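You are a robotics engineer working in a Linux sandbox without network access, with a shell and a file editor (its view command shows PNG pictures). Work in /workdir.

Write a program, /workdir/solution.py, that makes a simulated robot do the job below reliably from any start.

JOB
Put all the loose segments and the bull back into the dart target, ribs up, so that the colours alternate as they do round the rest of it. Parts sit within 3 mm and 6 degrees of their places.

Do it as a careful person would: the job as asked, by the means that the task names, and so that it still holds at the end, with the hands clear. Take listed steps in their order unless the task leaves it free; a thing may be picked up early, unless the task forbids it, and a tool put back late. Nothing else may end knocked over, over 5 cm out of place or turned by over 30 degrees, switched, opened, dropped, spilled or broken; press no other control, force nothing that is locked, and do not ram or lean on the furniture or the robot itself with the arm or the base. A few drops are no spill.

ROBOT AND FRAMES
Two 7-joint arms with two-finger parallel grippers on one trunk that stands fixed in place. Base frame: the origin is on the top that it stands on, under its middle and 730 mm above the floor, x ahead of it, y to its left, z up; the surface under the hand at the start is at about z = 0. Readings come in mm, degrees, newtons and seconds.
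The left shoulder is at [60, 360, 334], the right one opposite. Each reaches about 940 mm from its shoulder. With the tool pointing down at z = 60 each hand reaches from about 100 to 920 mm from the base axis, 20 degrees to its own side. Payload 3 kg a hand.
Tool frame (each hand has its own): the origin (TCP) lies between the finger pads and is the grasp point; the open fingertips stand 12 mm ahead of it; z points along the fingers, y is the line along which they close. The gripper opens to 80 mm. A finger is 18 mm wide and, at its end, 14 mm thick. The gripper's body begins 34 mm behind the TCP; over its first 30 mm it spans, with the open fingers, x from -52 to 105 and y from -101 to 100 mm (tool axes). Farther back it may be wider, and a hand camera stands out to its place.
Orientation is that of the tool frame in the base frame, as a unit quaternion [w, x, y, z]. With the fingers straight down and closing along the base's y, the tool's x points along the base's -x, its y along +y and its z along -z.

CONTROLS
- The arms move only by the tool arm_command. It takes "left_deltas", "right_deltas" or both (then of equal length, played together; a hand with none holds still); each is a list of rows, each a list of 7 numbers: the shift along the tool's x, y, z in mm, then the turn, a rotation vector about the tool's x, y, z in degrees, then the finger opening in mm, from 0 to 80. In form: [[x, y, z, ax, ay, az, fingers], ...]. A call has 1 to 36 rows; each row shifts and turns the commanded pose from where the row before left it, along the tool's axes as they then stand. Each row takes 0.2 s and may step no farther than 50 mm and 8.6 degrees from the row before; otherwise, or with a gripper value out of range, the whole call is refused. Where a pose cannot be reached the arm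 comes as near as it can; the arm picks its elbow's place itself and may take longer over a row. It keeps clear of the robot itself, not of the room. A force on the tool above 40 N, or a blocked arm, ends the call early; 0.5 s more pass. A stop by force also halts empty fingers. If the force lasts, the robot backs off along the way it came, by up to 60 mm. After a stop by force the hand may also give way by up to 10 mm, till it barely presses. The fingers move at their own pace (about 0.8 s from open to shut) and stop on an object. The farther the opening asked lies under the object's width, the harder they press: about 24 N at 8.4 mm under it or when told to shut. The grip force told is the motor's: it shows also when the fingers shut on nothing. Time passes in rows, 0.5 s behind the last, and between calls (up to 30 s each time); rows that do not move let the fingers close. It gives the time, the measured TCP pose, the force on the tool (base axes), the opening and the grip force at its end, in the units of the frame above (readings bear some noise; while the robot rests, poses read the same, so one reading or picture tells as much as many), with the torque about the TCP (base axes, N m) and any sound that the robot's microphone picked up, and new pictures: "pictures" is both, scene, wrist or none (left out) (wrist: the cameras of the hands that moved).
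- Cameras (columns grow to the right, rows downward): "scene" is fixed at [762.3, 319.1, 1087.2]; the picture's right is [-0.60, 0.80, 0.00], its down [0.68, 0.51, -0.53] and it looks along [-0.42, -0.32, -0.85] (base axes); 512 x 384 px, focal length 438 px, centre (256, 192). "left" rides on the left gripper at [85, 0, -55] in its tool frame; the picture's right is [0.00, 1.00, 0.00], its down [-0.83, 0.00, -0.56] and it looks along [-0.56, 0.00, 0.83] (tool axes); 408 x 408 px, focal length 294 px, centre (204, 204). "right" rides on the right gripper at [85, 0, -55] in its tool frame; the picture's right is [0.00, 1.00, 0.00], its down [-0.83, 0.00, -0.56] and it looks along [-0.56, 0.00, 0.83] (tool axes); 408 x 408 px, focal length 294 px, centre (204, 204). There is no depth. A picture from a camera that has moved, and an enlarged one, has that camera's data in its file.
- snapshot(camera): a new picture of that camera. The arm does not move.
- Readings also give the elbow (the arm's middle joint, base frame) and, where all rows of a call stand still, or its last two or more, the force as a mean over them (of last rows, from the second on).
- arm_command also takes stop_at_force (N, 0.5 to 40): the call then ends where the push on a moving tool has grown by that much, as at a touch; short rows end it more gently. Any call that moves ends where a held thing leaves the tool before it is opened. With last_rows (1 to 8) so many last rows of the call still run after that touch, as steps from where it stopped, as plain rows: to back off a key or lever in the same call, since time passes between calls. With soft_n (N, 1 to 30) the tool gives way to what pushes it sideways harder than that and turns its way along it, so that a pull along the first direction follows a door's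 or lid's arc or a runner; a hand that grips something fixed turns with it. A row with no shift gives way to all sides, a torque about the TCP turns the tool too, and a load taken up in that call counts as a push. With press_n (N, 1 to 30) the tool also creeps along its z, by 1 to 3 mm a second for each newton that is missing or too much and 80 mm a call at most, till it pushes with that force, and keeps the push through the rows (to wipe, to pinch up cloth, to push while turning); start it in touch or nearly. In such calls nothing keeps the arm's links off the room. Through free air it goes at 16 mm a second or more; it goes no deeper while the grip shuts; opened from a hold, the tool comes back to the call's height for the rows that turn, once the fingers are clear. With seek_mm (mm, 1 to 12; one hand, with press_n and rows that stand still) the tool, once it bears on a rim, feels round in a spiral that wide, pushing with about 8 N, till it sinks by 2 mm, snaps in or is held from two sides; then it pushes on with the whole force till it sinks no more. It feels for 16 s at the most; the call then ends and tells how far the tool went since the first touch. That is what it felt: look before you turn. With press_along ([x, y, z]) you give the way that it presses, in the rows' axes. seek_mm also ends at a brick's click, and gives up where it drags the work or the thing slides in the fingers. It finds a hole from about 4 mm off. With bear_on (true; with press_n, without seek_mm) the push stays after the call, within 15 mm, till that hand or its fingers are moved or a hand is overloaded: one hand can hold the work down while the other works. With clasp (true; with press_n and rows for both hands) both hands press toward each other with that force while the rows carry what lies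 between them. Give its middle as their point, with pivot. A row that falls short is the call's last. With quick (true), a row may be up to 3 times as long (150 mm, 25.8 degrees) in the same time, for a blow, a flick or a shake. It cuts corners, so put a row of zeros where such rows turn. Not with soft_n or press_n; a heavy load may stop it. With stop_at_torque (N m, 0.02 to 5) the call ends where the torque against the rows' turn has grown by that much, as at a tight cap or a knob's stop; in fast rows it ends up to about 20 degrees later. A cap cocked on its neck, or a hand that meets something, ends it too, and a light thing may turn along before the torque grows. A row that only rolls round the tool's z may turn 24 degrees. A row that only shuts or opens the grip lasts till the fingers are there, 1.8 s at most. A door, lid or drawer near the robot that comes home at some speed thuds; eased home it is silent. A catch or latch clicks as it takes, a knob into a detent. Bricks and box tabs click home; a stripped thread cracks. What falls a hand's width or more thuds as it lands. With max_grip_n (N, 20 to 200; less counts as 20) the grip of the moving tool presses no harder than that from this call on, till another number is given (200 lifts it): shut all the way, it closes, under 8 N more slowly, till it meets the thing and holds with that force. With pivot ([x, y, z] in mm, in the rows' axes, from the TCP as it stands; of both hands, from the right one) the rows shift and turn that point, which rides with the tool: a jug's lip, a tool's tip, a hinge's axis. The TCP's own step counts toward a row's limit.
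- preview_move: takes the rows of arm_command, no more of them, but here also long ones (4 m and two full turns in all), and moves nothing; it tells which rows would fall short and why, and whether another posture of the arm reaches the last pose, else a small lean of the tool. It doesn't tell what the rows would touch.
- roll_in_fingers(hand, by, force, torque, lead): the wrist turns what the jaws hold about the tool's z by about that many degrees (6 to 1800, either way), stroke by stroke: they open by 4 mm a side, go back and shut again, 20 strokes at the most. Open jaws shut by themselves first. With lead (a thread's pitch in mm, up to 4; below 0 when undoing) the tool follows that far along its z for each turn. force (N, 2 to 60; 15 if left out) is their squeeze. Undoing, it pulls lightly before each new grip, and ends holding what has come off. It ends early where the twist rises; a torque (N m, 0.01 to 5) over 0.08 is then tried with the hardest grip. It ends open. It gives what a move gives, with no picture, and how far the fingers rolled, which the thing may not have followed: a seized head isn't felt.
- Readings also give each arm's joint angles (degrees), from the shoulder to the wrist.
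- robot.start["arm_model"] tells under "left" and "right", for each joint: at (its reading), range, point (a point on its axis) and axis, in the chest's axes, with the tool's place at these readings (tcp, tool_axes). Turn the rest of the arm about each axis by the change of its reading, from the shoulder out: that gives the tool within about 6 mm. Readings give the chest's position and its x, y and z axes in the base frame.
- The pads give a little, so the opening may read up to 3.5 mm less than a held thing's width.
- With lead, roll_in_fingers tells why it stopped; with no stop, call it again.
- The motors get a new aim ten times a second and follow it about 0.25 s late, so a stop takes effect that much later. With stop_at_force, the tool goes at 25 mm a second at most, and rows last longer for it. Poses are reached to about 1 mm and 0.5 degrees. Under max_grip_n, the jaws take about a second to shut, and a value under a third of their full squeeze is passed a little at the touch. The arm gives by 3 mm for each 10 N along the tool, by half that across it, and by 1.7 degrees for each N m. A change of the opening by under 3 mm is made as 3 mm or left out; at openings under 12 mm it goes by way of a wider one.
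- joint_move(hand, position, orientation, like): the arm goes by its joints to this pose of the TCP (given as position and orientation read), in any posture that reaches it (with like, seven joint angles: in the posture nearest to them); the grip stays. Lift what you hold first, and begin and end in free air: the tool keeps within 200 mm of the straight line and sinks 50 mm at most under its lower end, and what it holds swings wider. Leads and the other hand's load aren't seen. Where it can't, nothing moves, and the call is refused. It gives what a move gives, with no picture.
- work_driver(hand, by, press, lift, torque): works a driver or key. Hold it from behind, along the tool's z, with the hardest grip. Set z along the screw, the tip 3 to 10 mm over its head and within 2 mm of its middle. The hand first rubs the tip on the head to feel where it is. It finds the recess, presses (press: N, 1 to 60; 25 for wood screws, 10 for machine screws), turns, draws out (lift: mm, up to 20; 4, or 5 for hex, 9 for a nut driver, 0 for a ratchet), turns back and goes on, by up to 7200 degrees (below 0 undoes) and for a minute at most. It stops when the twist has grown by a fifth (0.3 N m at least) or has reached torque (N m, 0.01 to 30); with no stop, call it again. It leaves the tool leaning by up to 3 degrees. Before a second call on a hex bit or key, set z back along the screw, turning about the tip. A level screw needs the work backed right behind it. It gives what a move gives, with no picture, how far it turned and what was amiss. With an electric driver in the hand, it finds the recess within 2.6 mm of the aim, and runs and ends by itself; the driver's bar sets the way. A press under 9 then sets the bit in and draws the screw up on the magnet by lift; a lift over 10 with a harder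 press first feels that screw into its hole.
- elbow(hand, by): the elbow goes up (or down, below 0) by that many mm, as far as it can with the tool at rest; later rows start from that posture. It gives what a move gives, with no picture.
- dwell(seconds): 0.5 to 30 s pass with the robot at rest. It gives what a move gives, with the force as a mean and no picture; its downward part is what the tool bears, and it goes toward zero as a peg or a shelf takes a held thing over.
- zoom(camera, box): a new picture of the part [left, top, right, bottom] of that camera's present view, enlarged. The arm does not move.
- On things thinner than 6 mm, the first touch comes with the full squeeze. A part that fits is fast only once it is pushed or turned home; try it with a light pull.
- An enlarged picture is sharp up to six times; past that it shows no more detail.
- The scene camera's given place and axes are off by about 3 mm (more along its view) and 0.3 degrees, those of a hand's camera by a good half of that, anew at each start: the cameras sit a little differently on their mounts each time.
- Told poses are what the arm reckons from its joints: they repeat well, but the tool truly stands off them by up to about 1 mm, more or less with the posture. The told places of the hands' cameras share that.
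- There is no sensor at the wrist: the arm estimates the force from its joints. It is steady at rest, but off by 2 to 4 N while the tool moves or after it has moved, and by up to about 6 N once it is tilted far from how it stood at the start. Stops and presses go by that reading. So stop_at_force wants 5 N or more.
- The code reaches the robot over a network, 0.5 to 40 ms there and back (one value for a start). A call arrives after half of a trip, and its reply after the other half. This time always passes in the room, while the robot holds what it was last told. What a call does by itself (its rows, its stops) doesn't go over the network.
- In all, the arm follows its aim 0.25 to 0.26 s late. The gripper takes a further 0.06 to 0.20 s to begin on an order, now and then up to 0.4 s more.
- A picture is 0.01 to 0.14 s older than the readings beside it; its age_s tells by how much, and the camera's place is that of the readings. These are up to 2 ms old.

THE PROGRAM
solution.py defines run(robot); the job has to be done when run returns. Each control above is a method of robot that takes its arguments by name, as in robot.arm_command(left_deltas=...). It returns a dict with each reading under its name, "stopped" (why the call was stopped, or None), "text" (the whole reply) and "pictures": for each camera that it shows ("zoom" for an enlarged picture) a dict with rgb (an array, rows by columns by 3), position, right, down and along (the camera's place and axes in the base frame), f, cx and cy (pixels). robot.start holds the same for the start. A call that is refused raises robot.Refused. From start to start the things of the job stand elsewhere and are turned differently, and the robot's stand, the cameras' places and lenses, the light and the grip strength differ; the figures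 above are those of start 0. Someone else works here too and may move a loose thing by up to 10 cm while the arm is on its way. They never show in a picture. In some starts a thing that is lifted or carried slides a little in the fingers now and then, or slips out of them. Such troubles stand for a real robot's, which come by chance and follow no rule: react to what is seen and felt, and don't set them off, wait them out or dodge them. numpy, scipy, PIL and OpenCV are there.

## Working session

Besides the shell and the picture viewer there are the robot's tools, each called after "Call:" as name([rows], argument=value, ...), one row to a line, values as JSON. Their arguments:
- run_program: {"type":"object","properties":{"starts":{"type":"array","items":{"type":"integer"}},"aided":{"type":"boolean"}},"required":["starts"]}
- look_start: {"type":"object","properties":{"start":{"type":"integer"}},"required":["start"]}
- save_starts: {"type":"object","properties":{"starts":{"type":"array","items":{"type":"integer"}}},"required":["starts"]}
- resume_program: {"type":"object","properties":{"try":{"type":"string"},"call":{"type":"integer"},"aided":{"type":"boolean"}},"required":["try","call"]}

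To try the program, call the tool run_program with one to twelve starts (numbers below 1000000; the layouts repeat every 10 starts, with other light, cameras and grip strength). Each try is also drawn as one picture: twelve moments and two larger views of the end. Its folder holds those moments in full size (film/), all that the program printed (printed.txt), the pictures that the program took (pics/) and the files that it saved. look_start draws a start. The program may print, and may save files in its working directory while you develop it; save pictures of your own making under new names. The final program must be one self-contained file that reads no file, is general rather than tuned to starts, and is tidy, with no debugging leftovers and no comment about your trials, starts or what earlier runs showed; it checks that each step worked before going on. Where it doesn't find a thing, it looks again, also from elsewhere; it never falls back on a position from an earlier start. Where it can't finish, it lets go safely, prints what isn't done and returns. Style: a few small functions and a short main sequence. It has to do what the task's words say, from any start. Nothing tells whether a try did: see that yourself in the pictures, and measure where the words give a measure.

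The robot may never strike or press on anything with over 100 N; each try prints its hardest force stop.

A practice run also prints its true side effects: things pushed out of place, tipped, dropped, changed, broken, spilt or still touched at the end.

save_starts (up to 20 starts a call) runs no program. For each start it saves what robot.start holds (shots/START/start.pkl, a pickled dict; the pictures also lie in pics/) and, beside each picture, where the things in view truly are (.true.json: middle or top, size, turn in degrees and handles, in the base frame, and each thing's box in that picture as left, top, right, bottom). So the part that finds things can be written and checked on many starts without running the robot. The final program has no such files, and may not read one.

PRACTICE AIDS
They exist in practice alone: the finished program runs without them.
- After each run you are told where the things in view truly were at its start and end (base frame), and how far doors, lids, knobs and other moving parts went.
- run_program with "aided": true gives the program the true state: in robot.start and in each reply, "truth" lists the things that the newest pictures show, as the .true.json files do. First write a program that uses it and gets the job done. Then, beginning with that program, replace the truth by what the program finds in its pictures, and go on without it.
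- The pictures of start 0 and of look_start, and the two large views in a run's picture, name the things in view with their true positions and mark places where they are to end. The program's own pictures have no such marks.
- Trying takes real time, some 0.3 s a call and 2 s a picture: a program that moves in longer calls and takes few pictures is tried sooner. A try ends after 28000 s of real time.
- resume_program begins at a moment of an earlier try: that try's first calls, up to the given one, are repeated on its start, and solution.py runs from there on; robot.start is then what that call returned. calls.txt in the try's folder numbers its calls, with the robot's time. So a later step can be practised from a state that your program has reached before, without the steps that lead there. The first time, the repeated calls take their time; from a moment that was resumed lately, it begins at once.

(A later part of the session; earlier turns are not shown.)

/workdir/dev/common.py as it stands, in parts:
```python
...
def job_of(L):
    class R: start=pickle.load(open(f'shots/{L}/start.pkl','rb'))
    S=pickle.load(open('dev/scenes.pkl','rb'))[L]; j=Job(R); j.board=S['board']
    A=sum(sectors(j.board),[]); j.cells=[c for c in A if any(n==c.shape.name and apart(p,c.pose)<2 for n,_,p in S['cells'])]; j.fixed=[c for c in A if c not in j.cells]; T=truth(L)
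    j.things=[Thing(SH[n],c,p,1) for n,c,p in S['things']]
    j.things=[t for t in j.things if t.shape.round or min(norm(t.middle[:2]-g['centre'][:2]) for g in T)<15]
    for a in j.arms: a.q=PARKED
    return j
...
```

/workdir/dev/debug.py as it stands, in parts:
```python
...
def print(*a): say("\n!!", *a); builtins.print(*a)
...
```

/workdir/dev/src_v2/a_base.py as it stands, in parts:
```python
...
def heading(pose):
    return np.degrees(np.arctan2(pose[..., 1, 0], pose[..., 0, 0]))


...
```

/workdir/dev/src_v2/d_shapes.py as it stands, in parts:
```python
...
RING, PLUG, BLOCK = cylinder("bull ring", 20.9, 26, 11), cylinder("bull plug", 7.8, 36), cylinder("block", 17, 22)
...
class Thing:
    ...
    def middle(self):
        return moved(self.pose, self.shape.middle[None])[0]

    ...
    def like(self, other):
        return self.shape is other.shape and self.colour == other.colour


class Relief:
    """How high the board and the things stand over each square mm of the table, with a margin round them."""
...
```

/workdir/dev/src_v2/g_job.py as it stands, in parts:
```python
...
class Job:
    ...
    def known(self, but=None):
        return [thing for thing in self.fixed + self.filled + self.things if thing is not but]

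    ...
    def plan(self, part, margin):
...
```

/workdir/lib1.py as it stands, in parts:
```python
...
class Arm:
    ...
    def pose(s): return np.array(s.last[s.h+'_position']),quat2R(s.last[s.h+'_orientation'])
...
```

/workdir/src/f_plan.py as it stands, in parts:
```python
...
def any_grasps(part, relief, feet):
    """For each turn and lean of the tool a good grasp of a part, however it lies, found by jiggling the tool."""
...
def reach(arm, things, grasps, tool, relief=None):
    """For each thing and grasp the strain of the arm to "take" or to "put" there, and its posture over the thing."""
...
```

```bash
cd /workdir; cat src/e_*.py
```

```text
# ---------------------------------------------------------------- seeing

STEPS = np.array([shift(*step) for step in 0.1 * np.eye(3)] + [turn(*step) for step in 0.1 * np.eye(3)])


def sample(image, pixels):
    return cv2.remap(image, pixels.astype(np.float32), None, cv2.INTER_CUBIC)


def slopes(image):
    smooth = cv2.GaussianBlur(np.sqrt(image + 4), (0, 0), 0.6)
    return [np.gradient(smooth, axis=axis) for axis in (1, 0)]


class View:
    """A picture with its camera. `free` marks the pixels that the robot doesn't cover."""

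    def __init__(self, picture):
        camera = shift(*picture["position"])
        camera[:3, :3] = Rotation.from_matrix([picture["right"], picture["down"], picture["along"]]).as_matrix().T
        self.place(camera)
        self.f, self.centre = picture["f"], np.array([picture["cx"], picture["cy"]]) - 0.5
        rgb = picture["rgb"].astype(np.float32)
        grey = (rgb.max(2) < 1.6 * rgb.min(2)) & (rgb.sum(2) >= np.median(rgb.sum(2)))
        white = np.median(rgb[grey], 0) + 1 if grey.any() else np.ones(3, np.float32)
        self.rgb = rgb * (white.mean() / white)
        self.free = np.ones(rgb.shape[:2], np.uint8)
        self.slopes, self.pale_slopes = slopes(self.rgb), slopes(self.rgb.min(2))
        self.tints = self.find_tints()

    def place(self, camera):
        self.camera, self.eye, self.axes = camera, camera[:3, 3], camera[:3, :3].T

    def find_tints(self):
        """How much each pixel looks like each colour: about 1 on such a part, 0 on the table."""
        smooth = cv2.GaussianBlur(self.rgb, (0, 0), 0.7)
        red, green, blue = np.moveaxis(smooth / (smooth.sum(2, keepdims=True) + 50), 2, 0)
        tints = {"red": (red - green - 1.5 * abs(green - blue)) / 0.18,
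                 "green": (np.minimum(green - red, 3 * (green - blue) + 0.06) - 0.02) / 0.08,
                 "yellow": (green - blue - abs(red - green) - 0.04) / 0.07,
                 "wood": np.minimum(np.minimum(red - green, green - blue), 0.26 - abs(green - blue)) / 0.08}
        coloured = cv2.dilate(np.max([tints[colour] for colour in ("red", "green", "yellow")], 0), np.ones((3, 3)))
        light = smooth.mean(2) + 8
        size = int(np.clip(90 * self.f / self.eye[2], 31, 201))
        dark = np.log(cv2.morphologyEx(light, cv2.MORPH_CLOSE, np.ones((size, size))) / light)
        black = np.clip((dark - 0.35) / 0.6, 0, 1.6) * np.clip(2.5 - 2 * coloured, 0, 1)
        return {colour: np.clip(tint, 0, 1) for colour, tint in tints.items()} | {"black": black}

    def depth(self, points):
        return (points - self.eye) @ self.axes[2]

    def project(self, points):
        local = (points - self.eye) @ self.axes.T
        return self.centre + self.f * local[..., :2] / np.maximum(local[..., 2:], 1)

    def ground(self, pixel, z):
        """The point at height z that a pixel shows."""
        ray = np.r_[(pixel - self.centre) / self.f, 1] @ self.axes
        return self.eye + ray * (z - self.eye[2]) / min(ray[2], -1e-3)

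    def paint(self, image, points, value, corner=(0, 0), grow=0):
        """Fills the part of an image that the hull of these points covers."""
        hull = cv2.convexHull(np.clip(16 * (self.project(points) - corner), -1e5, 1e5).astype(np.int32))
        cv2.fillConvexPoly(image, hull, value, shift=4)
        if grow:
            cv2.polylines(image, [hull], True, value, 2 * grow, shift=4)
        return image

    def lookup(self, image, points):
        """What an image holds where the points show; 0 outside it."""
        pixels = np.clip(self.project(points) + 1.5, 0, np.add(image.shape[::-1], 1)).astype(int)
        return np.pad(image, 1)[pixels[..., 1], pixels[..., 0]]

    def within(self, points, hull):
        return self.lookup(self.paint(np.zeros_like(self.free), hull, 1, grow=1), points) > 0

    def hide_fingers(self, tool, width):
        for side in (-1, 1):
            for rings in (((9.5, 9, 0.5, 15), (-6, 9, 0.5, 15)), ((-5, 9, 8, 16), (-45, 12, 12, 32))):
                corners = [(x, side * (width / 2 + y), z) for z, half, *ys in rings for x in (-half, half) for y in ys]
                self.paint(self.free, moved(tool, np.array(corners)), 0, grow=2)

    def hide_balls(self, balls):
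        for ball, depth in zip(balls, self.depth(balls[:, :3])):
            if depth > ball[3] + 30:
                rim = arc(ball[3], 0, 330, 12) @ np.linalg.svd((ball[:3] - self.eye)[None])[2][1:]
                self.paint(self.free, ball[:3] + rim, 0)


def fit(view, edges, pose, spread, reach, signed=False):
    """Moves a model till its edges lie on those in the picture. Gives its pose and the share of its outline found.

    spread says how far the pose may be off along and about each of its axes, and reach how far to look, in mm.
    Signed edges have something pale on their left.
    """
    first, prior, score = pose, np.diag(1 / np.square(spread)), 0.0
    scale = view.f / max(view.depth(pose[:3, 3]), 100)
    for span in np.geomspace(max(reach * scale, 2), 1.5, 7):
        points, directions, outer = edges(view, pose)
        pixels = view.project(moved(pose, points))
        along = view.project(moved(pose, points + directions)) - pixels
        seen = (view.lookup(view.free, moved(pose, points)) > 0) & (norm(along, axis=1) > 0.2 * scale)
        if (seen & outer).sum() < 10:
            return pose, 0.0
        points, outer, pixels, across = points[seen], outer[seen], pixels[seen], unit(along[seen]) @ [[0, -1], [1, 0]]
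        offsets = np.linspace(-span, span, 31)
        lines = pixels[:, None] + offsets[:, None] * across[:, None]
        du, dv = (np.atleast_3d(sample(image, lines)) for image in (view.pale_slopes if signed else view.slopes))
        change = du * across[:, :1, None] + dv * across[:, 1:, None]
        strength = np.clip(change[..., 0], 0, None) if signed else norm(change, axis=2)
        best = (strength * np.exp(-0.3 * (offsets / span) ** 2)).argmax(1)
        peak = strength[np.arange(len(best)), best]
        weight = np.clip(peak / 0.5, 0, 1) ** 2 * (best > 0) * (best < 30) * np.where(outer, 1, 0.4)
        rates = ((view.project(moved(pose @ STEPS, points)) - pixels) * across).sum(2).T / 0.1
        drift, step = inv(first) @ pose, np.zeros(6)
        for _ in range(6):
            close = 1 / (1 + ((offsets[best] - rates @ step) / max(span / 3, 0.6)) ** 2)
            weighted = rates.T * weight * close
            step = np.linalg.solve(weighted @ rates + prior,
                                   weighted @ offsets[best] - prior @ np.r_[drift[:3, 3], turn_of(drift)])
        pose, score = pose @ shift(*step[:3]) @ turn(*step[3:]), (weight * close)[outer].mean()
    return pose, score


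def rough_board(view):
    """The pose of the board, with x along a yellow sector, from the ten-fold pattern of its colours."""
    step = 3.0
    x, y = np.meshgrid(np.arange(-100, 900, step), np.arange(-900, 900, step), indexing="ij")
    pixels = view.project(np.stack([x, y, np.full_like(x, WALL_TOP)], -1))
    u, v = np.meshgrid(*[np.arange(-66, 67) * step] * 2, indexing="ij")
    radius, wave = np.hypot(u, v), np.exp(10j * np.arctan2(v, u))
    single = (abs(radius - 70) < 34) | (abs(radius - WIDE.seat) < 26)
    ring = (abs(radius - SHORT.seat) < 8) | (abs(radius - LONG.seat) < 8)
    match = (fftconvolve(sample(view.tints["yellow"], pixels), wave * single, "same")
             + fftconvolve(sample(view.tints["green"] - view.tints["red"], pixels), wave * ring, "same"))
    best = np.unravel_index(abs(match).argmax(), match.shape)
    return standing(x[best], y[best], 0, np.angle(match[best], deg=True) / 10), abs(match[best])


def fit_board(view, pose, reach):
    """Fits the walls' edges, but for those on the camera's side, which the parts in front of them cover."""
    rays = moved(inv(pose), view.eye[None]) - WALLS[0]
    bare = np.cross(rays, WALLS[1])[:, 2] < 0.3 * rays[:, 2]
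    edges = WALLS[0][bare], WALLS[1][bare], bare[bare]
    return fit(view, lambda *_: edges, pose, (5, 5, 3, 0.5, 0.5, 2), reach, signed=True)


def best_match(view, colour, shape, poses, reach):
    """Of these poses the one whose silhouette matches the colour best, shifted by up to `reach`, and how well."""
    middles = moved(poses, shape.middle[None])[:, 0]
    scale = view.f / view.depth(middles[0])
    shrink, slack = min(1, 1 / scale), int(reach * scale) + 1
    half = int((norm(shape.corners[0] - shape.middle, axis=1).max() + 9) * scale)
    corner = np.round(view.project(middles[0])) - half
    window = np.stack(np.meshgrid(*[np.arange(-slack, 2 * half + slack)] * 2), -1) + corner

    def outlines(image):
        image = cv2.resize(image.astype(np.float32), None, fx=shrink, fy=shrink, interpolation=cv2.INTER_AREA)
        return cv2.GaussianBlur(image, (0, 0), 1) - 0.9 * cv2.GaussianBlur(image, (0, 0), 4)

    free = sample(view.free, window)
    patch, best = outlines(sample(view.tints[colour], window) * free), (-1.0, poses[0])
    for pose, middle in zip(poses, middles):
        silhouette = np.zeros((2 * half, 2 * half), np.uint8)
        for corners in shape.corners:
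            view.paint(silhouette, moved(pose, corners), 1, corner)
        silhouette *= free[slack:-slack, slack:-slack]
        _, score, _, at = cv2.minMaxLoc(cv2.matchTemplate(patch, outlines(silhouette), cv2.TM_CCORR_NORMED))
        if score > best[0] and silhouette.any():
            found = view.ground(view.project(middle) + np.array(at) / shrink - slack, middle[2])
            best = score, shift(*found - middle) @ pose
    return best


def contrast(view, colour, shape, pose):
    """How much more a part's silhouette shows of its colour than the band round it."""
    zones, scale = np.zeros_like(view.free), view.f / view.depth(pose[:3, 3])
    for zone, grow in ((1, int(4 * scale) + 2), (2, 0)):
        for corners in shape.corners:
            view.paint(zones, moved(pose, corners), zone, grow=grow)
    band, inside = (view.tints[colour][zones * view.free == zone] for zone in (1, 2))
    return (inside.mean() - band.mean()) / max(inside.mean(), 1) if len(band) and len(inside) else 0.0


def grounded(view, shape, pose):
    """The pose on the table in which a part shows at the same place in the picture."""
    middle = view.ground(view.project(moved(pose, shape.middle[None])[0]), shape.middle[2])
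    return standing(*middle, heading(pose)) @ shift(*-shape.middle)


def identify(view, colour, pixel):
    """The part on the table that explains the blob at this pixel best."""
    guesses, parts = [], []
    for shape in SHAPES[colour]:
        x, y, _ = view.ground(pixel, shape.middle[2])
        for yaws in [[0]] if shape.round else np.arange(0, 360, 10).reshape(6, -1):
            poses = np.array([standing(x, y, 0, yaw) @ shift(*-shape.middle[:2]) for yaw in yaws])
            guesses.append((*best_match(view, colour, shape, poses, 12), shape))
    best = max(guess[0] for guess in guesses)
    for match, pose, shape in guesses:
        if match > max(0.9 * best, 0.5):
            pose, found = fit(view, shape.edges, pose, (2, 2, 1, 0.3, 0.3, 5), 2)
            match = best_match(view, colour, shape, pose[None], 1)[0]
            score = match ** 2 * np.sqrt(found) * contrast(view, colour, shape, pose)
            parts.append(Thing(shape, colour, grounded(view, shape, pose), score))
    return max(parts, key=lambda part: part.score, default=None)


def refit(view, part):
    """Corrects the pose of a standing part by its edges, which glare doesn't hide, and tells whether it's there."""
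    shape, middle = part.shape, shift(*part.shape.middle)
    guesses = part.pose @ middle @ turn(z=[0] if shape.round else [0, 90, 180, 270]) @ inv(middle)
    pose, found = max((fit(view, shape.edges, guess, (3, 3, 1, 0.3, 0.3, 8), reach) for guess in guesses for reach in (3, 7)),
                      key=lambda result: result[1])
    if found > 0.5:
        part.pose = grounded(view, shape, pose)
    return found > 0.5


def blobs(view, image, z, cut=None):
    """The middles of the patches in an image that are about as large as a part and don't reach into `cut`."""
    patches = cv2.morphologyEx((image > 0.5) * view.free, cv2.MORPH_OPEN, np.ones((3, 3)))
    count, labels, stats, middles = cv2.connectedComponentsWithStats(patches)
    for label in set(range(1, count)) - set([] if cut is None else labels[cut]):
        depth = view.depth(view.ground(middles[label], z))
        if depth < 800 and 100 < stats[label, cv2.CC_STAT_AREA] * (depth / view.f) ** 2 < 6000:
            yield middles[label]


def things_on_table(view, board):
    """The loose parts that a view shows standing whole, and the blocks round the board."""
    cut = cv2.erode(view.free, np.ones((3, 3)), borderValue=0) == 0
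    view = copy(view)
    view.free = view.paint(view.free.copy(), moved(board, DISC), 0, grow=2)
    blocks = [Thing(BLOCK, "wood", shift(*view.ground(pixel, 18)[:2]), 1) for pixel in blobs(view, view.tints["wood"], 18, cut)]
    parts = [identify(view, colour, pixel) for colour in SHAPES for pixel in blobs(view, view.tints[colour], 13, cut)]
    return ([block for block in blocks if apart(block.pose, board) < RIM + 25]
            + [part for part in parts if part and part.score > 0.25 and apart(part.pose, board) > RIM + 3])


def sectors(board):
    """The cells of each sector from the inside out, and last those of the bull."""
    floor = board @ shift(z=CELL_FLOOR)
    return [[Thing(shape, colour, floor @ turn(z=number * SECTOR) @ shift(shape.seat))
             for shape, colour in zip((NARROW, SHORT, WIDE, LONG), 2 * (("yellow", "green"), ("black", "red"))[number % 2])]
            for number in range(360 // SECTOR)] + [[Thing(RING, "green", floor), Thing(PLUG, "red", floor)]]


def looks_empty(view, cell):
    points = cell.shape.corners[0] * [0.8, 0.8, 0] + [0, 0, BODY]
    return view.lookup(view.tints[cell.colour], moved(cell.pose, points)).mean() < 0.3


def evidence(view, colour, board, things):
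    """For each pixel, whether a part of that colour lies over what is known: 1 yes, -1 no, 0 can't be told."""
    known = copy(view)
    seen, found = fit_board(view, board, 5)
    if found > 0.3:
        known.place(board @ inv(seen) @ view.camera)
    names = ["pale", *SHAPES, "wood"]
    expected = known.paint(np.zeros_like(view.free), moved(board, DISC), names.index("black"), grow=1)
    for wall in moved(board, WALL_TOPS):
        known.paint(expected, wall, 0)
    prisms = [(moved(thing.pose, corners), thing) for thing in things for corners in thing.shape.corners]
    for corners, thing in sorted(prisms, key=lambda prism: (prism[0][:, 2].max().round(), -known.depth(prism[0][0]))):
        loose = apart(thing.pose, board) > RIM
        corners[:, 2] = np.maximum(corners[:, 2], 0 if loose else WALL_TOP)
        if known.depth(corners).min() > 30:
            known.paint(expected, corners, names.index(thing.colour), grow=(5 if loose else 1) * (thing.colour == colour))
    tint = view.tints[colour]
    if colour == "black":                          # under glare a black part shows by hiding the colours behind it
        coloured = np.max([view.tints[name] for name in SHAPES if name != colour], 0)
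        tint = np.where((expected > 0) & (expected <= len(SHAPES)), 1 - np.minimum(2 * coloured, 1), np.minimum(tint, 1))
    return (2 * tint - 1) * (expected != names.index(colour)) * view.free


def grain(view):
    """The direction of the edge at each pixel, as the cosine and sine of twice its angle; less where it's faint."""
    du, dv = view.slopes
    uu, vv, uv = ((a * b).sum(2) for a, b in ((du, du), (dv, dv), (du, dv)))
    return np.dstack([vv - uu, -2 * uv]) * (view.free / (uu + vv + 0.05))[..., None]


def support(view, maps, shape, poses, count):
    """For each pose the evidence in the part's silhouette, in square mm, and the length of its edges that shows."""
    lens = np.c_[view.f * np.eye(3, 2), [*view.centre, 1]]
    cameras = np.float32(lens @ (inv(view.camera) @ poses)[:, :3])

    def pixels(points):
        u, v, depth = np.swapaxes(cameras @ np.float32(np.c_[points, np.ones(len(points))]).T, 0, 1)
        return np.array([u / depth, v / depth])

    toward = unit(moved(inv(poses), view.eye[None])[:, 0] - shape.middle)
    skin, (middles, runs, one, other) = shape.skin[:count], np.hsplit(shape.creases[:count], 4)
    tint = np.minimum(cv2.remap(maps[0], *pixels(skin), cv2.INTER_NEAREST), shape.round | (skin[:, 2] <= BODY))
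    fill = 4 * len(shape.skin) * (tint * np.maximum(toward @ shape.normals[:count].T, 0)).mean(1)
    du, dv = pixels(middles + runs) - (at := pixels(middles))
    cosine, sine = np.moveaxis(cv2.remap(maps[1], *at, cv2.INTER_LINEAR), 2, 0)
    seen = np.maximum(toward @ one.T, toward @ other.T) > 0
    seen &= shape.round | (middles[:, 2] <= BODY) | (toward[:, 2:] > -0.15)
    along = (cosine * (du * du - dv * dv) + sine * 2 * du * dv) / (np.hypot(du, dv) + 1e-3)
    return fill, len(shape.creases) * (seen * along).mean(1) * view.depth(poses[0, :3, 3]) / view.f


def locate(views, images, relief, shape, point):
    """The pose near a point in which a part explains the views best, however it lies, and the share of evidence for it.

    Many guesses are jiggled and turned over, less and less, and the worse ones drop out.
    """
    grains, random = [grain(view) for view in views], np.random.default_rng(0)
    pivot = shift(*-shape.corners[0].mean(0) * [0, 0, 1] - shape.middle * [1, 1, 0])

    def blurred(sigma):
        return [(view, [cv2.GaussianBlur(np.float32(image), (0, 0), sigma * view.f / view.depth(point))
                        for image in (tint, edges * (1 + sigma / 2))]) for view, tint, edges in zip(views, images, grains)]

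    def merit(poses, spread):
        count = 80 if spread > 2 else 200
        fill, edges = np.mean([support(*seen, shape, poses, count) for seen in blurred(0.2 + spread / 3)], 0)
        room = relief.room(poses, (shape.skin - 1.5 * shape.normals)[:count])
        sunk, afloat = len(shape.skin) * np.clip(-room, 0, 4).mean(1), np.clip(room.min(1) - 3.5, 0, None)
        return fill + 10 * edges - sunk - 10 * afloat

    grid = np.mgrid[-60:61:3, -60:61:3, 8:50:3].reshape(3, -1).T + [*point[:2], 0]
    votes = sum(view.lookup(maps[0], grid) for view, maps in blurred(6))
    poses = shift(*random.choice(grid[np.argsort(-votes)[:150]], 4000).T)
    poses[:, :3, :3] = Rotation.random(len(poses), random).as_matrix()
    for spread in np.geomspace(7, 0.3, 18):
        steps = random.normal(0, spread, (6, int(2 * (4000 / len(poses)) ** 0.7) + 1, len(poses)))
        steps[3:] *= 2.5
        steps[:, :2], steps[3, 1] = 0, 180
        trials = (shift(*steps[:3]) @ poses @ turn(*steps[3:])).reshape(-1, 4, 4)
        merits = merit(trials @ pivot, spread)
        best = merits.reshape(-1, len(poses)).argmax(0) * len(poses) + np.arange(len(poses))
        poses = trials[best[np.argsort(-merits[best])[:max(int(0.7 * len(poses)), 20)]]]
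    agreed, telling = (np.mean([support(view, (kind(tint), edges), shape, poses[:1] @ pivot, 9999)[0]
                                for view, (tint, edges) in blurred(0.3)]) for kind in (np.copy, abs))
    return poses[0] @ pivot, agreed / (telling + 30)
```

```bash
cd /workdir; cat src/g_*.py; cat dev/debug.py; cat dev/plan.py; cat dev/common.py
```

```text
# ---------------------------------------------------------------- the job

LOOKOUTS = np.array([(x, side * y, 0) for side in (1, -1) for x, y in ((150, 580), (460, 540), (460, 170), (150, 150))])
ALL_ROUND = ((0, 0, 200), (120, 0, 150), (0, 120, 150), (-120, 0, 150), (0, -120, 150))
ORDER = (WIDE, NARROW, LONG, RING, SHORT, PLUG)     # large cells are filled first, so that nothing can fall into them


class Job:
    """What is known of the board, its cells and the loose things, and the steps that fill the cells."""

    def __init__(self, robot):
        self.robot, self.arms = robot, (Arm(robot, "left"), Arm(robot, "right"))
        self.arms[0].other, self.arms[1].other = self.arms[::-1]
        self.board, self.last = None, None
        self.cells, self.filled, self.fixed, self.things, self.spots = [], [], [], [], []

    def park(self):
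        for arm in sorted(self.arms, key=lambda arm: abs(arm.pose[1, 3])):
            arm.park()

    def known(self, but=None):
        return [thing for thing in self.fixed + self.filled + self.things if thing is not but]

    def book(self, part):
        """Counts a cell as filled if the part is in it."""
        for cell in [cell for cell in self.cells if cell.like(part) and norm(cell.middle - part.middle) < 2]:
            self.cells.remove(cell)
            self.filled.append(cell)
            self.things = [thing for thing in self.things if thing is not part]

    # ---- finding things

    def peer(self, point, offset):
        """A picture of a point by whichever arm gets there, or None."""
        for arm in self.arms[::1 if point[1] > 0 else -1]:
            with suppress(Trouble):
                return arm.peer(point, offset)
        return None

    def find_board(self):
        guess = rough_board(View(self.robot.snapshot(camera="scene")["pictures"]["scene"]))[0]
        for point in [guess[:3, 3], *LOOKOUTS]:
            for _ in range(2):
                view = self.peer(point, (0, 0, 470))
                pose, strength = rough_board(view) if view else (None, 0)
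                if strength < 1500:
                    break
                if apart(pose, shift(*point)) < 30:
                    pose, found = fit_board(view, pose, 4)
                    if found > 0.3:
                        self.board = standing(*pose[:2, 3], 0, heading(pose))
                        return self.read_board(view)
                point = pose[:3, 3]
        raise Trouble("the target wasn't found")

    def read_board(self, view):
        """An empty cell looks black, so a black one is taken to be empty along with the coloured ones of its sector."""
        for sector in sectors(self.board):
            bare = all(looks_empty(view, cell) for cell in sector if cell.colour in ("red", "green"))
            for cell in sector:
                empty = bare and (cell.colour == "black" or looks_empty(view, cell))
                (self.cells if empty else self.fixed).append(cell)
        self.observe(view)

    def observe(self, view):
        """Adds what a view shows on the table to what is known; of two sightings the clearer one counts."""
        for seen in things_on_table(view, self.board) if view else []:
            known = [thing for thing in self.things if thing.colour == seen.colour and norm(thing.middle - seen.middle) < 22]
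            if not known:
                self.things.append(seen)
            elif seen.score > known[0].score:
                known[0].shape, known[0].pose, known[0].score = seen.shape, seen.pose, seen.score

    def missing(self):
        """The parts that empty cells need and that aren't among the known things."""
        return [Thing(cell.shape, cell.colour, cell.pose) for index, cell in enumerate(self.cells)
                if sum(map(cell.like, self.cells[:index + 1])) > sum(map(cell.like, self.things))]

    def survey(self):
        for x, y in ((0, 0), (70, 90), (70, -90)):
            for point in LOOKOUTS + [x, y, 0] if self.missing() else []:
                self.observe(self.peer(point, (x, y, 430)))

    def inspect(self, part, point):
        """Looks at a place from all round. If the part is there, it's added to the known things."""
        views = [view for view in (self.peer(point, offset) for offset in ALL_ROUND) if view]
        images = [evidence(view, part.colour, self.board, self.known()) for view in views]
        pose, score = locate(views, images, Relief(self.board, self.known(), 0), part.shape, point) if len(views) > 1 else (None, 0)
        if score < 0.35:
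            return False
        part.pose, part.score = pose, np.inf
        x, y, z = part.middle - [0, 0, part.shape.middle[2]]
        level = abs(pose[2, 2]) if part.shape.round else pose[2, 2]
        if z < 4 and level > 0.95:
            part.pose = standing(x, y, 0, heading(pose)) @ shift(*-part.shape.middle[:2])
        self.things.append(part)
        if level > 0.998:
            self.book(part)
        return True

    def search(self, part):
        """Looks for a part, however it lies: first near where it was, then everywhere."""
        self.things, last, tried = [thing for thing in self.things if thing is not part], np.r_[part.middle[:2], 22], []
        for point in [last, self.board[:3, 3], *LOOKOUTS]:
            view = self.peer(point, (0, 0, 330 if point is last else 450))
            pixels = blobs(view, evidence(view, part.colour, self.board, self.known()), 22) if view else []
            leads = sorted((view.ground(pixel, 22) for pixel in pixels), key=lambda lead: norm(lead - point))
            for lead in [lead for lead in leads if norm(lead - point) < 130][:1] + [last] if point is last else leads[:3]:
                if all(norm(lead - other) > 35 for other in tried):
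                    tried.append(lead)
                    if self.inspect(part, lead):
                        return
        print(f"the {part.colour} {part.shape.name} wasn't found")

    def check_board(self):
        view = self.peer(self.board[:3, 3], (0, 0, 430))
        for cell in [cell for cell in self.filled if view and cell.colour != "black" and looks_empty(view, cell)]:
            self.filled.remove(cell)
            self.cells.append(cell)

    # ---- choosing the next move

    def plan(self, part, margin):
        turns = range(0, 360, 45) if part.shape.round else [0]
        cells = [Thing(cell.shape, cell.colour, cell.pose @ turn(z=yaw)) for cell in self.cells if cell.like(part) for yaw in turns]
        reliefs = Relief(self.board, self.known(), margin), Relief(self.board, self.known(but=part), 4)
        move = direct_move(self.arms, part, cells, reliefs[0]) if part.stands else None
        if move and move.cost < FAIR:
            return move
        spots = [spot for spot in self.spots + [part.middle[:2]] if norm(spot - self.board[:2, 3]) > RIM + 50
                 and all(norm(spot - thing.middle[:2]) > 65 for thing in self.known(but=part))]
        return cheapest([move, relay_move(self.arms, part, cells, reliefs, spots)])

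    def next_move(self):
        """Stays with the part in hand. Awkward ones are put off, since the others may make room for them."""
        parts = [thing for thing in self.things if any(map(thing.like, self.cells)) and thing.tries < 12]
        for part in 2 * sorted(parts, key=lambda part: (part is not self.last, part.put_off, ORDER.index(part.shape),
                                                        -norm(part.middle - [0, np.clip(part.middle[1], -360, 360), 0]))):
            move = self.plan(part, 4) or self.plan(part, 2)
            if move and (move.cost < FAIR or part.put_off or not part.stands):
                self.last, part.tries = part, part.tries + 1
                return move
            part.put_off += 1
        return None

    # ---- the steps of a move

    def approach(self, move):
        """Brings the hand over the part, looks at it, and tells whether the move still suits it."""
        arm, part, grasp, planned = move.arm, move.part, move.grasp, move.part.pose
        arm.grip(80 if arm.clearance(move.postures[0], 80, arm.other.body(PARKED))[0] > 0 else grasp.opening)
        arm.travel(move.postures[0], UP @ planned @ grasp.take)
        if part.stands and not refit(arm.view(), part) and np.isfinite(part.score):
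            self.search(part)
            return False
        strain = reach(arm, [part], [grasp], "take", Relief(self.board, self.known(), 1))[0]
        return norm(turn_of(inv(planned) @ part.pose)) < 15 and np.isfinite(strain).all()

    def pick(self, move):
        arm, part, grasp = move.arm, move.part, move.grasp
        goal = part.pose @ grasp.take
        if not arm.slide(UP @ goal, grasp.opening):
            raise Trouble("the hand doesn't get over the part")
        arm.touch(goal)
        if norm(arm.pose[:3, 3] - goal[:3, 3]) > 4:
            raise Trouble("the fingers don't get down to the part")
        arm.grip(0)
        if not max(4, grasp.width - 12) < arm.width < grasp.width + 6:
            raise Trouble("the fingers don't hold the part")
        if not part.stands and not arm.touch(shift(z=9) @ arm.aim):
            raise Trouble("what the fingers hold doesn't come loose")
        arm.load = moved(inv(grasp.hold), np.vstack(part.shape.corners))
        self.things.remove(part)
        if part.stands:
            self.spots.append(part.middle[:2])
        if not arm.slide(UP @ goal):
            raise Trouble("the part wasn't lifted")

    def in_hand(self, arm, view, shape, held):
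        """The pose of the held part in the tool's frame."""
        for slack, enough in ((0.7, 0.55), (2, 0.55), (4, 0.55), (1, 0.3)):
            pose, found = fit(view, shape.edges, arm.pose @ held, slack * np.array([1, 1, 1, 1, 1, 2]), 2 * slack)
            if found > enough:
                return inv(arm.pose) @ pose
        raise Trouble("the part isn't seen in the fingers")

    def insert(self, move):
        arm, shape = move.arm, move.part.shape
        held = self.in_hand(arm, arm.view(), shape, inv(move.grasp.hold))
        arm.travel(move.postures[1], UP @ move.goal.pose @ move.grasp.put)
        for _ in range(3):
            view = arm.view()
            held = self.in_hand(arm, view, shape, held)
            for corners in shape.corners:
                view.paint(view.free, moved(arm.pose @ held, corners), 0, grow=5)
            board, found = fit_board(view, self.board, 6)
            goal = board @ inv(self.board) @ move.goal.pose @ inv(held)
            if found < 0.25 or not arm.slide(shift(z=30) @ goal):
                raise Trouble("the part can't be set over its cell")
            arm.touch(goal)
            if 2 < arm.pose[2, 3] - goal[2, 3] < BODY + 3:
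                arm.seek()
            if arm.pose[2, 3] - goal[2, 3] < 4:
                return
            arm.slide(shift(z=goal[2, 3] + LIFT - arm.pose[2, 3]) @ arm.pose)
        raise Trouble("the part doesn't go into its cell")

    def tamp(self, move):
        """Lets go of a part in its cell and presses on it with shut fingers, to feel whether it's home."""
        arm, home = move.arm, (move.goal.pose @ move.grasp.put)[2, 3] + 9
        move.part.pose = move.goal.pose
        arm.release(18)
        arm.grip(0)
        arm.touch(shift(z=home - 6 - arm.pose[2, 3]) @ arm.pose)
        if abs(arm.pose[2, 3] - home) > 2.2:
            raise Trouble("the part isn't home")
        arm.slide(shift(z=LIFT - 9) @ arm.pose)
        self.book(move.part)

    def set_down(self, move):
        arm, part, goal = move.arm, move.part, move.goal.pose @ move.grasp.put
        arm.travel(move.postures[1], UP @ goal)
        arm.touch(shift(z=-3) @ goal)
        if norm(arm.pose[:3, 3] - goal[:3, 3]) > 15:
            raise Trouble("the part doesn't get down to the table")
        arm.release(LIFT)
        stood, part.pose, part.score = part.stands, move.goal.pose, 0
        self.things.append(part)
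        if not stood:
            self.search(part)

    def recover(self, move):
        """Takes a part that is still held back to where it lay, frees the hand, and looks where the part is now."""
        arm, part = move.arm, move.part
        with suppress(Trouble):
            if len(arm.load) and arm.width > 4:
                arm.slide(shift(z=max(0, LIFT - moved(arm.pose, arm.load)[:, 2].min())) @ arm.pose)
                arm.travel(move.postures[0], UP @ part.pose @ move.grasp.take)
        with suppress(Trouble):
            if len(arm.load) and arm.width > 4:
                arm.touch(shift(z=-3 - moved(arm.pose, arm.load)[:, 2].min()) @ arm.pose)
        if len(arm.load):
            part.pose = arm.pose @ inv(move.grasp.hold)
        arm.release(np.clip(110 - arm.pose[2, 3], 0, 80))
        self.search(part)

    def fill_cells(self):
        while move := self.next_move():
            axes = (move.part.pose @ move.grasp.take)[:3, :3]
            try:
                if self.approach(move):
                    self.pick(move)
                    if apart(move.goal.pose, self.board) > RIM:
                        self.set_down(move)
                    else:
                        self.insert(move)
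                        self.tamp(move)
            except Trouble as trouble:
                print(f"{move.part}: {trouble}")
                move.part.failed.append(axes)
                self.recover(move)


def run(robot):
    job = Job(robot)
    try:
        job.park()
        job.find_board()
        job.survey()
        for _ in range(3):
            job.fill_cells()
            job.check_board()
            if not job.cells:
                break
            for part in job.missing():
                job.search(part)
        job.park()
    except Trouble as trouble:
        print(trouble)
    for cell in job.cells:
        print("not done:", cell)


# ======== dev only
import pickle, time, builtins
np.set_printoptions(precision=1, suppress=True, linewidth=200)
LOG, _calls, _state, _file = [], [0], {"t": 0, "carries": 0}, open("dev.txt", "w")
def say(*a, **k): builtins.print(*a, file=_file, flush=True, **k)
def print(*a): say("\n!!", *a); builtins.print(*a)
def _wrap(cls, name, after=None, before=None):
    f = getattr(cls, name)
    def g(self, *a, **k):
        if before: before(self, *a)
        r = f(self, *a, **k)
        if after: after(self, r, *a)
        return r
    setattr(cls, name, g)
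def _6(p): return np.r_[p[:3, 3], turn_of(p)]
def _ln(t): return round(np.degrees(np.arcsin(np.clip(t[2, 0], -1, 1))))
_note = Arm.note
def note(self, reply):
    _note(self, reply); self.reply = reply; _calls[0] += reply is not self.robot.start; _state["t"] = reply["time"]
    s = reply.get("stopped")
    if time.time() - _T0 > CAP: raise SystemExit("dev wall cap")
    if s and not any(w in s for w in ("it sank and bears", "changed by as much")): say("\n    STOP", round(reply["time"]), "call", _calls[0], s[:170], self.pose[:3, 3], self.width)
    for line in reply.get("text", "").split("\n"):
        if "sound" in line.lower() or "thud" in line: say("\n    SOUND", line[:120])
Arm.note = note
_vi = View.__init__
def vi(self, picture):
    _calls[0] += 1; _vi(self, picture); self.n = len(LOG); LOG.append(dict(picture=picture, fits=[]))
View.__init__ = vi
def _things(j): return {k: [(t.shape.name, t.colour, t.pose.copy()) for t in getattr(j, k)] for k in ("things", "fixed", "filled", "cells")}
_wrap(Arm, "view", lambda a, v: LOG[v.n].update(arm=a.name, tool=a.pose, width=a.width, q=a.q, camera=v.camera))
_wrap(Job, "find_board", lambda j, r: (say("board", _6(j.board), len(j.cells)), LOG[0].update(board=j.board)))
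_wrap(Job, "survey", lambda j, r, *a: (LOG[0].update(survey=_things(j), n=len(LOG)), say("survey", len(LOG), "views", len([t for t in j.things if t.shape is not BLOCK]), "parts", len([t for t in j.things if t.shape is BLOCK]), "blocks", [f"{t} {t.score:.2f}" for t in j.things if t.score < .35])))
def _move(j, m):
    t, u = m.part.pose @ m.grasp.take, m.goal.pose @ m.grasp.put
    say(f"\n[v{len(LOG)} t{_state['t']:.0f} c{_calls[0]}] {m.part} {m.arm.name[0]} y{(heading(t) - heading(m.part.pose)) % 360:.0f} l{_ln(t)}>{_ln(u)} w{m.grasp.width:.0f}/{m.grasp.opening:.0f} c{m.cost:.1f} ->", m.goal.pose[:2, 3], "RELAY" * int(m.goal.pose[2, 3] < 3), end='')
_wrap(Job, "approach", before=_move)
_wrap(Job, "search", before=lambda j, p: say("\n  search", p, "c", _calls[0], "v", len(LOG), end=''))
def _inspected(j, r, p, point): LOG[-1].update(inspect=dict(_state.pop("locate", {}), colour=p.colour, shape=p.shape.name, point=point, known=_state["known"])); say("\n   inspect", point, r, "v", len(LOG), p.middle if r else "", "x,z", p.pose[:3, 0] * 10, p.pose[:3, 2] * 10, end='')
_wrap(Job, "inspect", _inspected, lambda j, p, point: _state.update(known=_things(j)))
_locate, _refit, _fit = locate, refit, fit
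def locate(views, *a):
    r = _locate(views, *a); _state["locate"] = dict(views=[v.n for v in views], pose=r[0], score=r[1]); say(f"\n   locate {len(views)} views {r[1]:.2f}", end=''); return r
def refit(view, part):
    was, _state["found"] = part.pose, []; r = _refit(view, part); LOG[view.n]["refit"] = (part.shape.name, part.colour, was, part.pose)
    say(" refit", _6(inv(was) @ part.pose)[[0, 1, 5]], " ".join(f"{f:.2f}"[1:] for f in np.reshape(_state["found"], (-1, 2)).max(1)), end=''); return r
def fit(view, edges, pose, spread, reach, signed=False):
    r = _fit(view, edges, pose, spread, reach, signed)
    if spread[-1] == 8 and spread[0] == 3: _state["found"].append(r[1])
    elif signed and spread[0] == 5 and reach == 6:
        LOG[view.n]["fits"].append((getattr(edges, "__self__", None) and edges.__self__.name, pose, r[0], r[1]))
        say(" |", "B" if signed else "P", _6(inv(pose) @ r[0])[:3 if signed else 6], round(r[1], 2), end='')
    return r
def _in_hand(j, r, arm, view, shape, held): LOG[view.n]["held"] = (shape.name, held, r); say(" | P", _6(inv(held) @ r), end='')
_wrap(Job, "in_hand", _in_hand)
def _touched(a, r, goal): _state["goal"] = goal; say(f" T{(a.pose - goal)[2, 3]:.1f}", end='')
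_wrap(Arm, "touch", _touched)
_wrap(Job, "pick", lambda j, r, m: say(f" w{m.arm.width:.1f}", end=''))
_wrap(Arm, "seek", lambda a, r: say(" SEEK", (a.pose - _state["goal"])[:3, 3], end=''))
def _drop(arm, q, pose=None):
    if len(arm.load) and sys._getframe(2).f_code.co_name == "insert":
        _state["carries"] += 1
        if _state["carries"] in DROPS:
            rng = np.random.default_rng(_state["carries"] + int(abs(arm.pose[0, 3]) * 10))
            share = rng.uniform(*DROPS[_state["carries"]])
            stops = [arm.q] + arm.route(q); k = share * (len(stops) - 1); i = min(int(k), len(stops) - 2)
            mid = stops[i] + (k - i) * (stops[i + 1] - stops[i]); load, arm.load = arm.load, arm.load[:0]
            _travel(arm, mid)
            goal = shift(*rng.normal(0, 12, 2), 0) @ arm.aim @ turn(z=rng.normal(0, 5))
            say("\n  INJECTED DROP at", arm.pose[:3, 3], "c", _calls[0]); arm.slide(goal, arm.width + 16); arm.grip(0); arm.load = load
            raise Trouble("the part slipped out")
import sys
_travel = Arm.travel
_wrap(Arm, "travel", before=_drop)
_run = run
def run(robot):
    t = time.time(); snap = robot.snapshot
    def snapshot(**k):
        r = snap(**k); TRUTH[len(LOG)] = r.get("truth"); return r
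    robot.snapshot = snapshot
    try: _run(robot)
    finally: LOG[0]["truth"] = TRUTH; pickle.dump(LOG, open("log.pkl", "wb")); say("\nwall", round(time.time() - t), "cpu", round(time.process_time()), "robot", round(_state["t"]))
TRUTH, DROPS, _T0, CAP = {}, {}, time.time(), 1500
exec(open('dev/common.py').read())
def desc(m):
    t=m.part.pose@m.grasp.take; u=m.goal.pose@m.grasp.put; ln=lambda t:round(np.degrees(np.arcsin(t[2,0])))
    return f'{m.part} {m.arm.name[0]} y{heading(t)-heading(m.part.pose):.0f} l{ln(t)}>{ln(u)} r{np.degrees(np.arcsin(t[2,1])):.0f} z{t[2,3]:.0f} w{m.grasp.width:.0f}/{m.grasp.opening:.0f} c{m.grasp.cost:.0f}/{m.cost:.0f}'
for L in map(int,sys.argv[1:]):
    j=job_of(L); t0=time.time(); out=[]
    for _ in range(60):
        m=j.next_move()
        if not m: break
        relay=apart(m.goal.pose,j.board)>RIM
        if m.cost>11: out.append(desc(m)+'R'*int(relay))
        j.spots.append(m.part.middle[:2])
        if relay: m.part.pose=m.goal.pose
        else: j.things.remove(m.part); c=[c for c in j.cells if c.like(m.part) and apart(c.pose,m.goal.pose)<1][0]; j.cells.remove(c); j.filled.append(c)
    print(L,'moves',_,'%.0fs'%(time.time()-t0),'LEFT',[f'{t} {heading(t.pose):.0f}' for t in j.things if t.shape is not BLOCK],'\n    ',out,flush=True)
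import pickle,json,glob,time,sys,os
exec(''.join(open(f).read() for f in sorted(glob.glob('src/*.py'))))
np.set_printoptions(precision=2,suppress=True,linewidth=200)
def truth(L):
    out={}
    for s in (L%10,L%10+10):
        for f in glob.glob(f'shots/{s}/pics/*.true.json'):
            for t in json.load(open(f))['things']: out[tuple(np.round(np.array(t['centre'][:2])/8))]=t
    return list(out.values())
def draw(view,items,scale=1):
    im=cv2.resize(np.clip(view.rgb*(150/max(60,np.percentile(view.rgb,85))),0,255).astype(np.uint8),None,fx=scale,fy=scale,interpolation=cv2.INTER_CUBIC)
    for pts,col in items:
        for u in view.project(pts[view.lookup(view.free,pts)>0]): cv2.circle(im,tuple(np.round((u+.5)*scale-.5).astype(int).tolist()),0 if scale<2 else 1,col,-1)
    return im
def sheet(ims,n,name='pics/a.png'):
    ims=list(ims)
    while len(ims)%n: ims.append(ims[0]*0)
    cv2.imwrite(name,np.vstack([np.hstack(ims[i:i+n]) for i in range(0,len(ims),n)])[...,::-1])
def load(run): return pickle.load(open(f'runs/{run}/log.pkl','rb'))
def view_of(e):
    v=View(e['picture'])
    if 'camera' in e: v.place(e['camera'])
    if 'tool' in e: v.hide_fingers(e['tool'],e['width'])
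    return v
SH={s.name:s for s in (NARROW,SHORT,WIDE,LONG,RING,PLUG,BLOCK)}
def job_of(L):
    class R: start=pickle.load(open(f'shots/{L}/start.pkl','rb'))
    S=pickle.load(open('dev/scenes.pkl','rb'))[L]; j=Job(R); j.board=S['board']
    A=sum(sectors(j.board),[]); j.cells=[c for c in A if any(n==c.shape.name and apart(p,c.pose)<2 for n,_,p in S['cells'])]; j.fixed=[c for c in A if c not in j.cells]; T=truth(L)
    j.things=[Thing(SH[n],c,p,1) for n,c,p in S['things']]
    j.things=[t for t in j.things if t.shape.round or min(norm(t.middle[:2]-g['centre'][:2]) for g in T)<15]
    for a in j.arms: a.q=PARKED
    return j
def case(I):
    views=[view_of(e) for e in I['entries']]
    known=[Thing(SH[n],c,p) for k in ('fixed','filled','things') for n,c,p in I['known'][k]]
    return views,known,SH[I['shape']]
def crop(v,im,point,half=60,size=270,pts=None):
    s=v.f/v.depth(point); c=v.project(point); k=size/(2*half*s)
    M=np.array([[k,0,size/2-k*c[0]],[0,k,size/2-k*c[1]]]); o=cv2.warpAffine(im,M,(size,size),flags=cv2.INTER_CUBIC)
    if pts is not None:
        for u in v.project(pts)@M[:,:2].T+M[:,2]: cv2.circle(o,tuple(np.round(u).astype(int).tolist()),0,(255,0,255),-1)
    return o
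def bright(v): return np.uint8(255*np.clip(v.rgb/max(60,np.percentile(v.rgb,95)),0,1)**.6)
```

```bash
cd /workdir; cat > dev/t.py <<'E'
exec(open('dev/common.py').read())
j=job_of(6)
for t in j.things: print(t, round(heading(t.pose)))
p=[t for t in j.things if norm(t.middle[:2]-[176,-341])<15][0]
print(p, p.pose, j.board[:3,3])
# everything else gone
keep=[t for t in j.things if t.shape is BLOCK or t is p]
j.spots=[t.middle[:2] for t in j.things if t not in keep]
j.things=keep
for margin in (4,2):
  for seed in range(4):
    p.tries=seed
    R=Relief(j.board,j.known(),margin)
    G=any_grasps(p,R,np.vstack([a.foot for a in j.arms]))
    s=[reach(a,[p],G,'take',R)[0][0] if G else np.array([]) for a in j.arms]
    t0=time.time(); m=j.plan(p,margin)
    print(margin,seed,len(G),[np.isfinite(x).sum() for x in s],[x.min(initial=np.inf) for x in s], m and m.cost, time.time()-t0)
E
python dev/t.py
```

```text
black narrow segment at 215, 298 -16
yellow narrow segment at 427, 293 -19
wood block at 565, -18 0
yellow wide segment at 168, 162 113
yellow narrow segment at 523, 91 -3
green short ring segment at 260, 98 -120
green long ring segment at 334, 94 82
red short ring segment at 122, 71 107
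red bull plug at 239, 42 -1
red long ring segment at 479, 198 54
wood block at 229, -19 0
wood block at 229, -365 0
black wide segment at 120, -524 142
black narrow segment at 343, -537 45
green long ring segment at 280, -463 92
red short ring segment at 176, -341 166
red long ring segment at 231, -543 94
wood block at 566, -363 0
yellow wide segment at 334, -632 15
black wide segment at 486, -481 23
green short ring segment at 490, -569 78
red short ring segment at 176, -341 [[  -0.97   -0.25    0.    175.63]
 [   0.25   -0.97    0.   -340.72]
 [   0.      0.      1.      0.  ]
 [   0.      0.      0.      1.  ]] [ 400.96 -190.71    0.  ]
4 0 0 [np.int64(0), np.int64(0)] [np.float64(inf), np.float64(inf)] None 7.055065155029297
4 1 0 [np.int64(0), np.int64(0)] [np.float64(inf), np.float64(inf)] None 5.894965410232544
4 2 0 [np.int64(0), np.int64(0)] [np.float64(inf), np.float64(inf)] None 7.30512547492981
4 3 0 [np.int64(0), np.int64(0)] [np.float64(inf), np.float64(inf)] None 7.243279457092285
2 0 1 [np.int64(1), np.int64(0)] [np.float64(4.140277710509922), np.float64(inf)] 25.914137051759393 10.077691316604614
2 1 1 [np.int64(1), np.int64(0)] [np.float64(4.6033789838903285), np.float64(inf)] 19.511531707323556 9.826554775238037
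2 2 2 [np.int64(2), np.int64(0)] [np.float64(4.3848456849047), np.float64(inf)] 19.29772444542217 8.538786172866821
2 3 3 [np.int64(2), np.int64(0)] [np.float64(4.637669739529111), np.float64(inf)] 19.06782009464741 8.924965858459473
```

Call:
look_start(start=26)

```text
time: 0.0
left_position: [552.4, 163.3, 337.5]
left_orientation: [0.001, 0.0, 1.0, 0.0]
left_force: [0.0, 0.0, 0.0]
left_moment: [0.0, 0.0, 0.0]
left_grip_width: 80.0
left_finger_force: 0.1
left_joint angles: [16.6, -3.2, 5.1, 121.5, 0.3, 61.6, 21.6]
left_elbow: [119.9, 334.0, 654.4]
right_position: [558.0, -404.7, 299.8]
right_orientation: [0.0, 0.0, 1.0, 0.0]
right_force: [0.0, 0.0, 0.0]
right_moment: [0.0, 0.0, 0.0]
right_grip_width: 80.0
right_finger_force: 0.1
right_joint angles: [-5.6, -6.0, 0.5, 130.6, 0.0, 55.3, -5.1]
right_elbow: [109.0, -364.0, 657.0]
chest position: [-0.0, 0.1, 334.0]
chest axes: [[1.0, 0.0, 0.0], [0.0, 1.0, 0.0], [0.0, 0.0, 1.0]]
pictures: runs/021_start26/pics/000_scene.png, runs/021_start26/pics/000_right.png, runs/021_start26/pics/000_left.png
```

View /workdir/runs/021_start26/pics/000_scene.png

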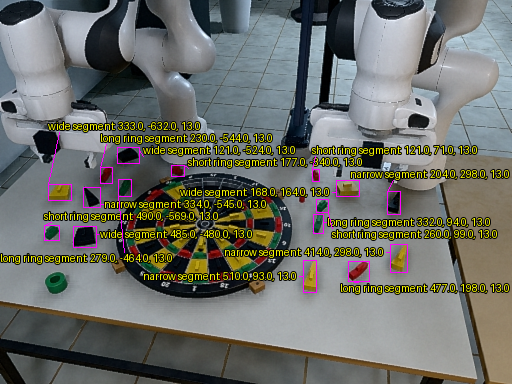

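```bash
cd /workdir; time python dev/plan.py 6
```

```text
6 moves 20 77s LEFT ['red short ring segment at 176, -341 166'] 
     []
real	1m18.775s
user	1m32.888s
sys	0m6.469s
```

```bash
cd /workdir; cat > dev/t.py <<'E'
exec(open('dev/common.py').read())
j=job_of(6)
p=[t for t in j.things if norm(t.middle[:2]-[176,-341])<15][0]
keep=[t for t in j.things if t.shape is BLOCK or t is p]
j.spots=[t.middle[:2] for t in j.things if t not in keep]
j.things=keep
mine=[c for c in j.cells if c.like(p)]
print([str(c) for c in j.cells])
cells=list(j.cells)
for c in mine:
  j.cells=[c]; j.filled=[x for x in cells if x is not c]
  for seed in range(3):
    margin=2
    p.tries=seed
    R=Relief(j.board,j.known(),margin)
    G=any_grasps(p,R,np.vstack([a.foot for a in j.arms]))
    s=[reach(a,[p],G,'take',R)[0][0] if G else np.array([]) for a in j.arms]
    t0=time.time(); m=j.plan(p,margin)
    print(c,seed,len(G),[np.isfinite(x).sum() for x in s],[x.min(initial=np.inf) for x in s], m and m.cost, time.time()-t0)
    for g in G:
        t=p.pose@g.take; print('   ',t[:3,3],'x',t[:3,0],'y',t[:3,1],'z',t[:3,2],g.width,g.opening,g.cost)
E
python dev/t.py
```

```text
['yellow narrow segment at 333, -156', 'green short ring segment at 299, -138', 'yellow wide segment at 266, -122', 'green long ring segment at 233, -105', 'black narrow segment at 325, -179', 'red short ring segment at 287, -173', 'black wide segment at 251, -167', 'red long ring segment at 215, -161', 'yellow narrow segment at 325, -203', 'green short ring segment at 287, -209', 'yellow wide segment at 251, -214', 'green long ring segment at 215, -220', 'black narrow segment at 333, -225', 'red short ring segment at 298, -243', 'black wide segment at 266, -259', 'red long ring segment at 233, -276', 'green bull ring at 401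, -191', 'red bull plug at 401, -191']
red short ring segment at 287, -173 0 0 [np.int64(0), np.int64(0)] [np.float64(inf), np.float64(inf)] None 9.832817077636719
red short ring segment at 287, -173 1 2 [np.int64(1), np.int64(0)] [np.float64(4.603378983883683), np.float64(inf)] 19.511531708708176 9.551093578338623
    [ 179.13 -364.12   30.28] x [-0.59  0.07  0.81] y [0.18 0.98 0.05] z [-0.79  0.18 -0.59] 20.35056 70.01309 15.628766773552062
    [ 187.87 -340.61   28.15] x [ 0.8  -0.3  -0.52] y [-0.31 -0.95  0.06] z [-0.51  0.12 -0.85] 20.260233 33.688454 11.9263610262356
red short ring segment at 287, -173 2 1 [np.int64(1), np.int64(0)] [np.float64(4.3848456849047), np.float64(inf)] 19.297724446813433 9.959929704666138
    [ 187.46 -330.66   30.15] x [ 0.82 -0.24 -0.52] y [-0.25 -0.97  0.06] z [-0.52  0.09 -0.85] 20.097435 50.808292 11.931453968569755
red short ring segment at 298, -243 0 0 [np.int64(0), np.int64(0)] [np.float64(inf), np.float64(inf)] None 7.2013633251190186
red short ring segment at 298, -243 1 2 [np.int64(1), np.int64(0)] [np.float64(4.603378983883683), np.float64(inf)] 19.678360389003537 6.878431081771851
    [ 179.13 -364.12   30.28] x [-0.59  0.07  0.81] y [0.18 0.98 0.05] z [-0.79  0.18 -0.59] 20.35056 70.01309 15.628766773552062
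    [ 187.87 -340.61   28.15] x [ 0.8  -0.3  -0.52] y [-0.31 -0.95  0.06] z [-0.51  0.12 -0.85] 20.260233 33.688454 11.9263610262356
red short ring segment at 298, -243 2 1 [np.int64(1), np.int64(0)] [np.float64(4.3848456849047), np.float64(inf)] 19.464553127108793 7.225194215774536
    [ 187.46 -330.66   30.15] x [ 0.82 -0.24 -0.52] y [-0.25 -0.97  0.06] z [-0.52  0.09 -0.85] 20.097435 50.808292 11.931453968569755
```

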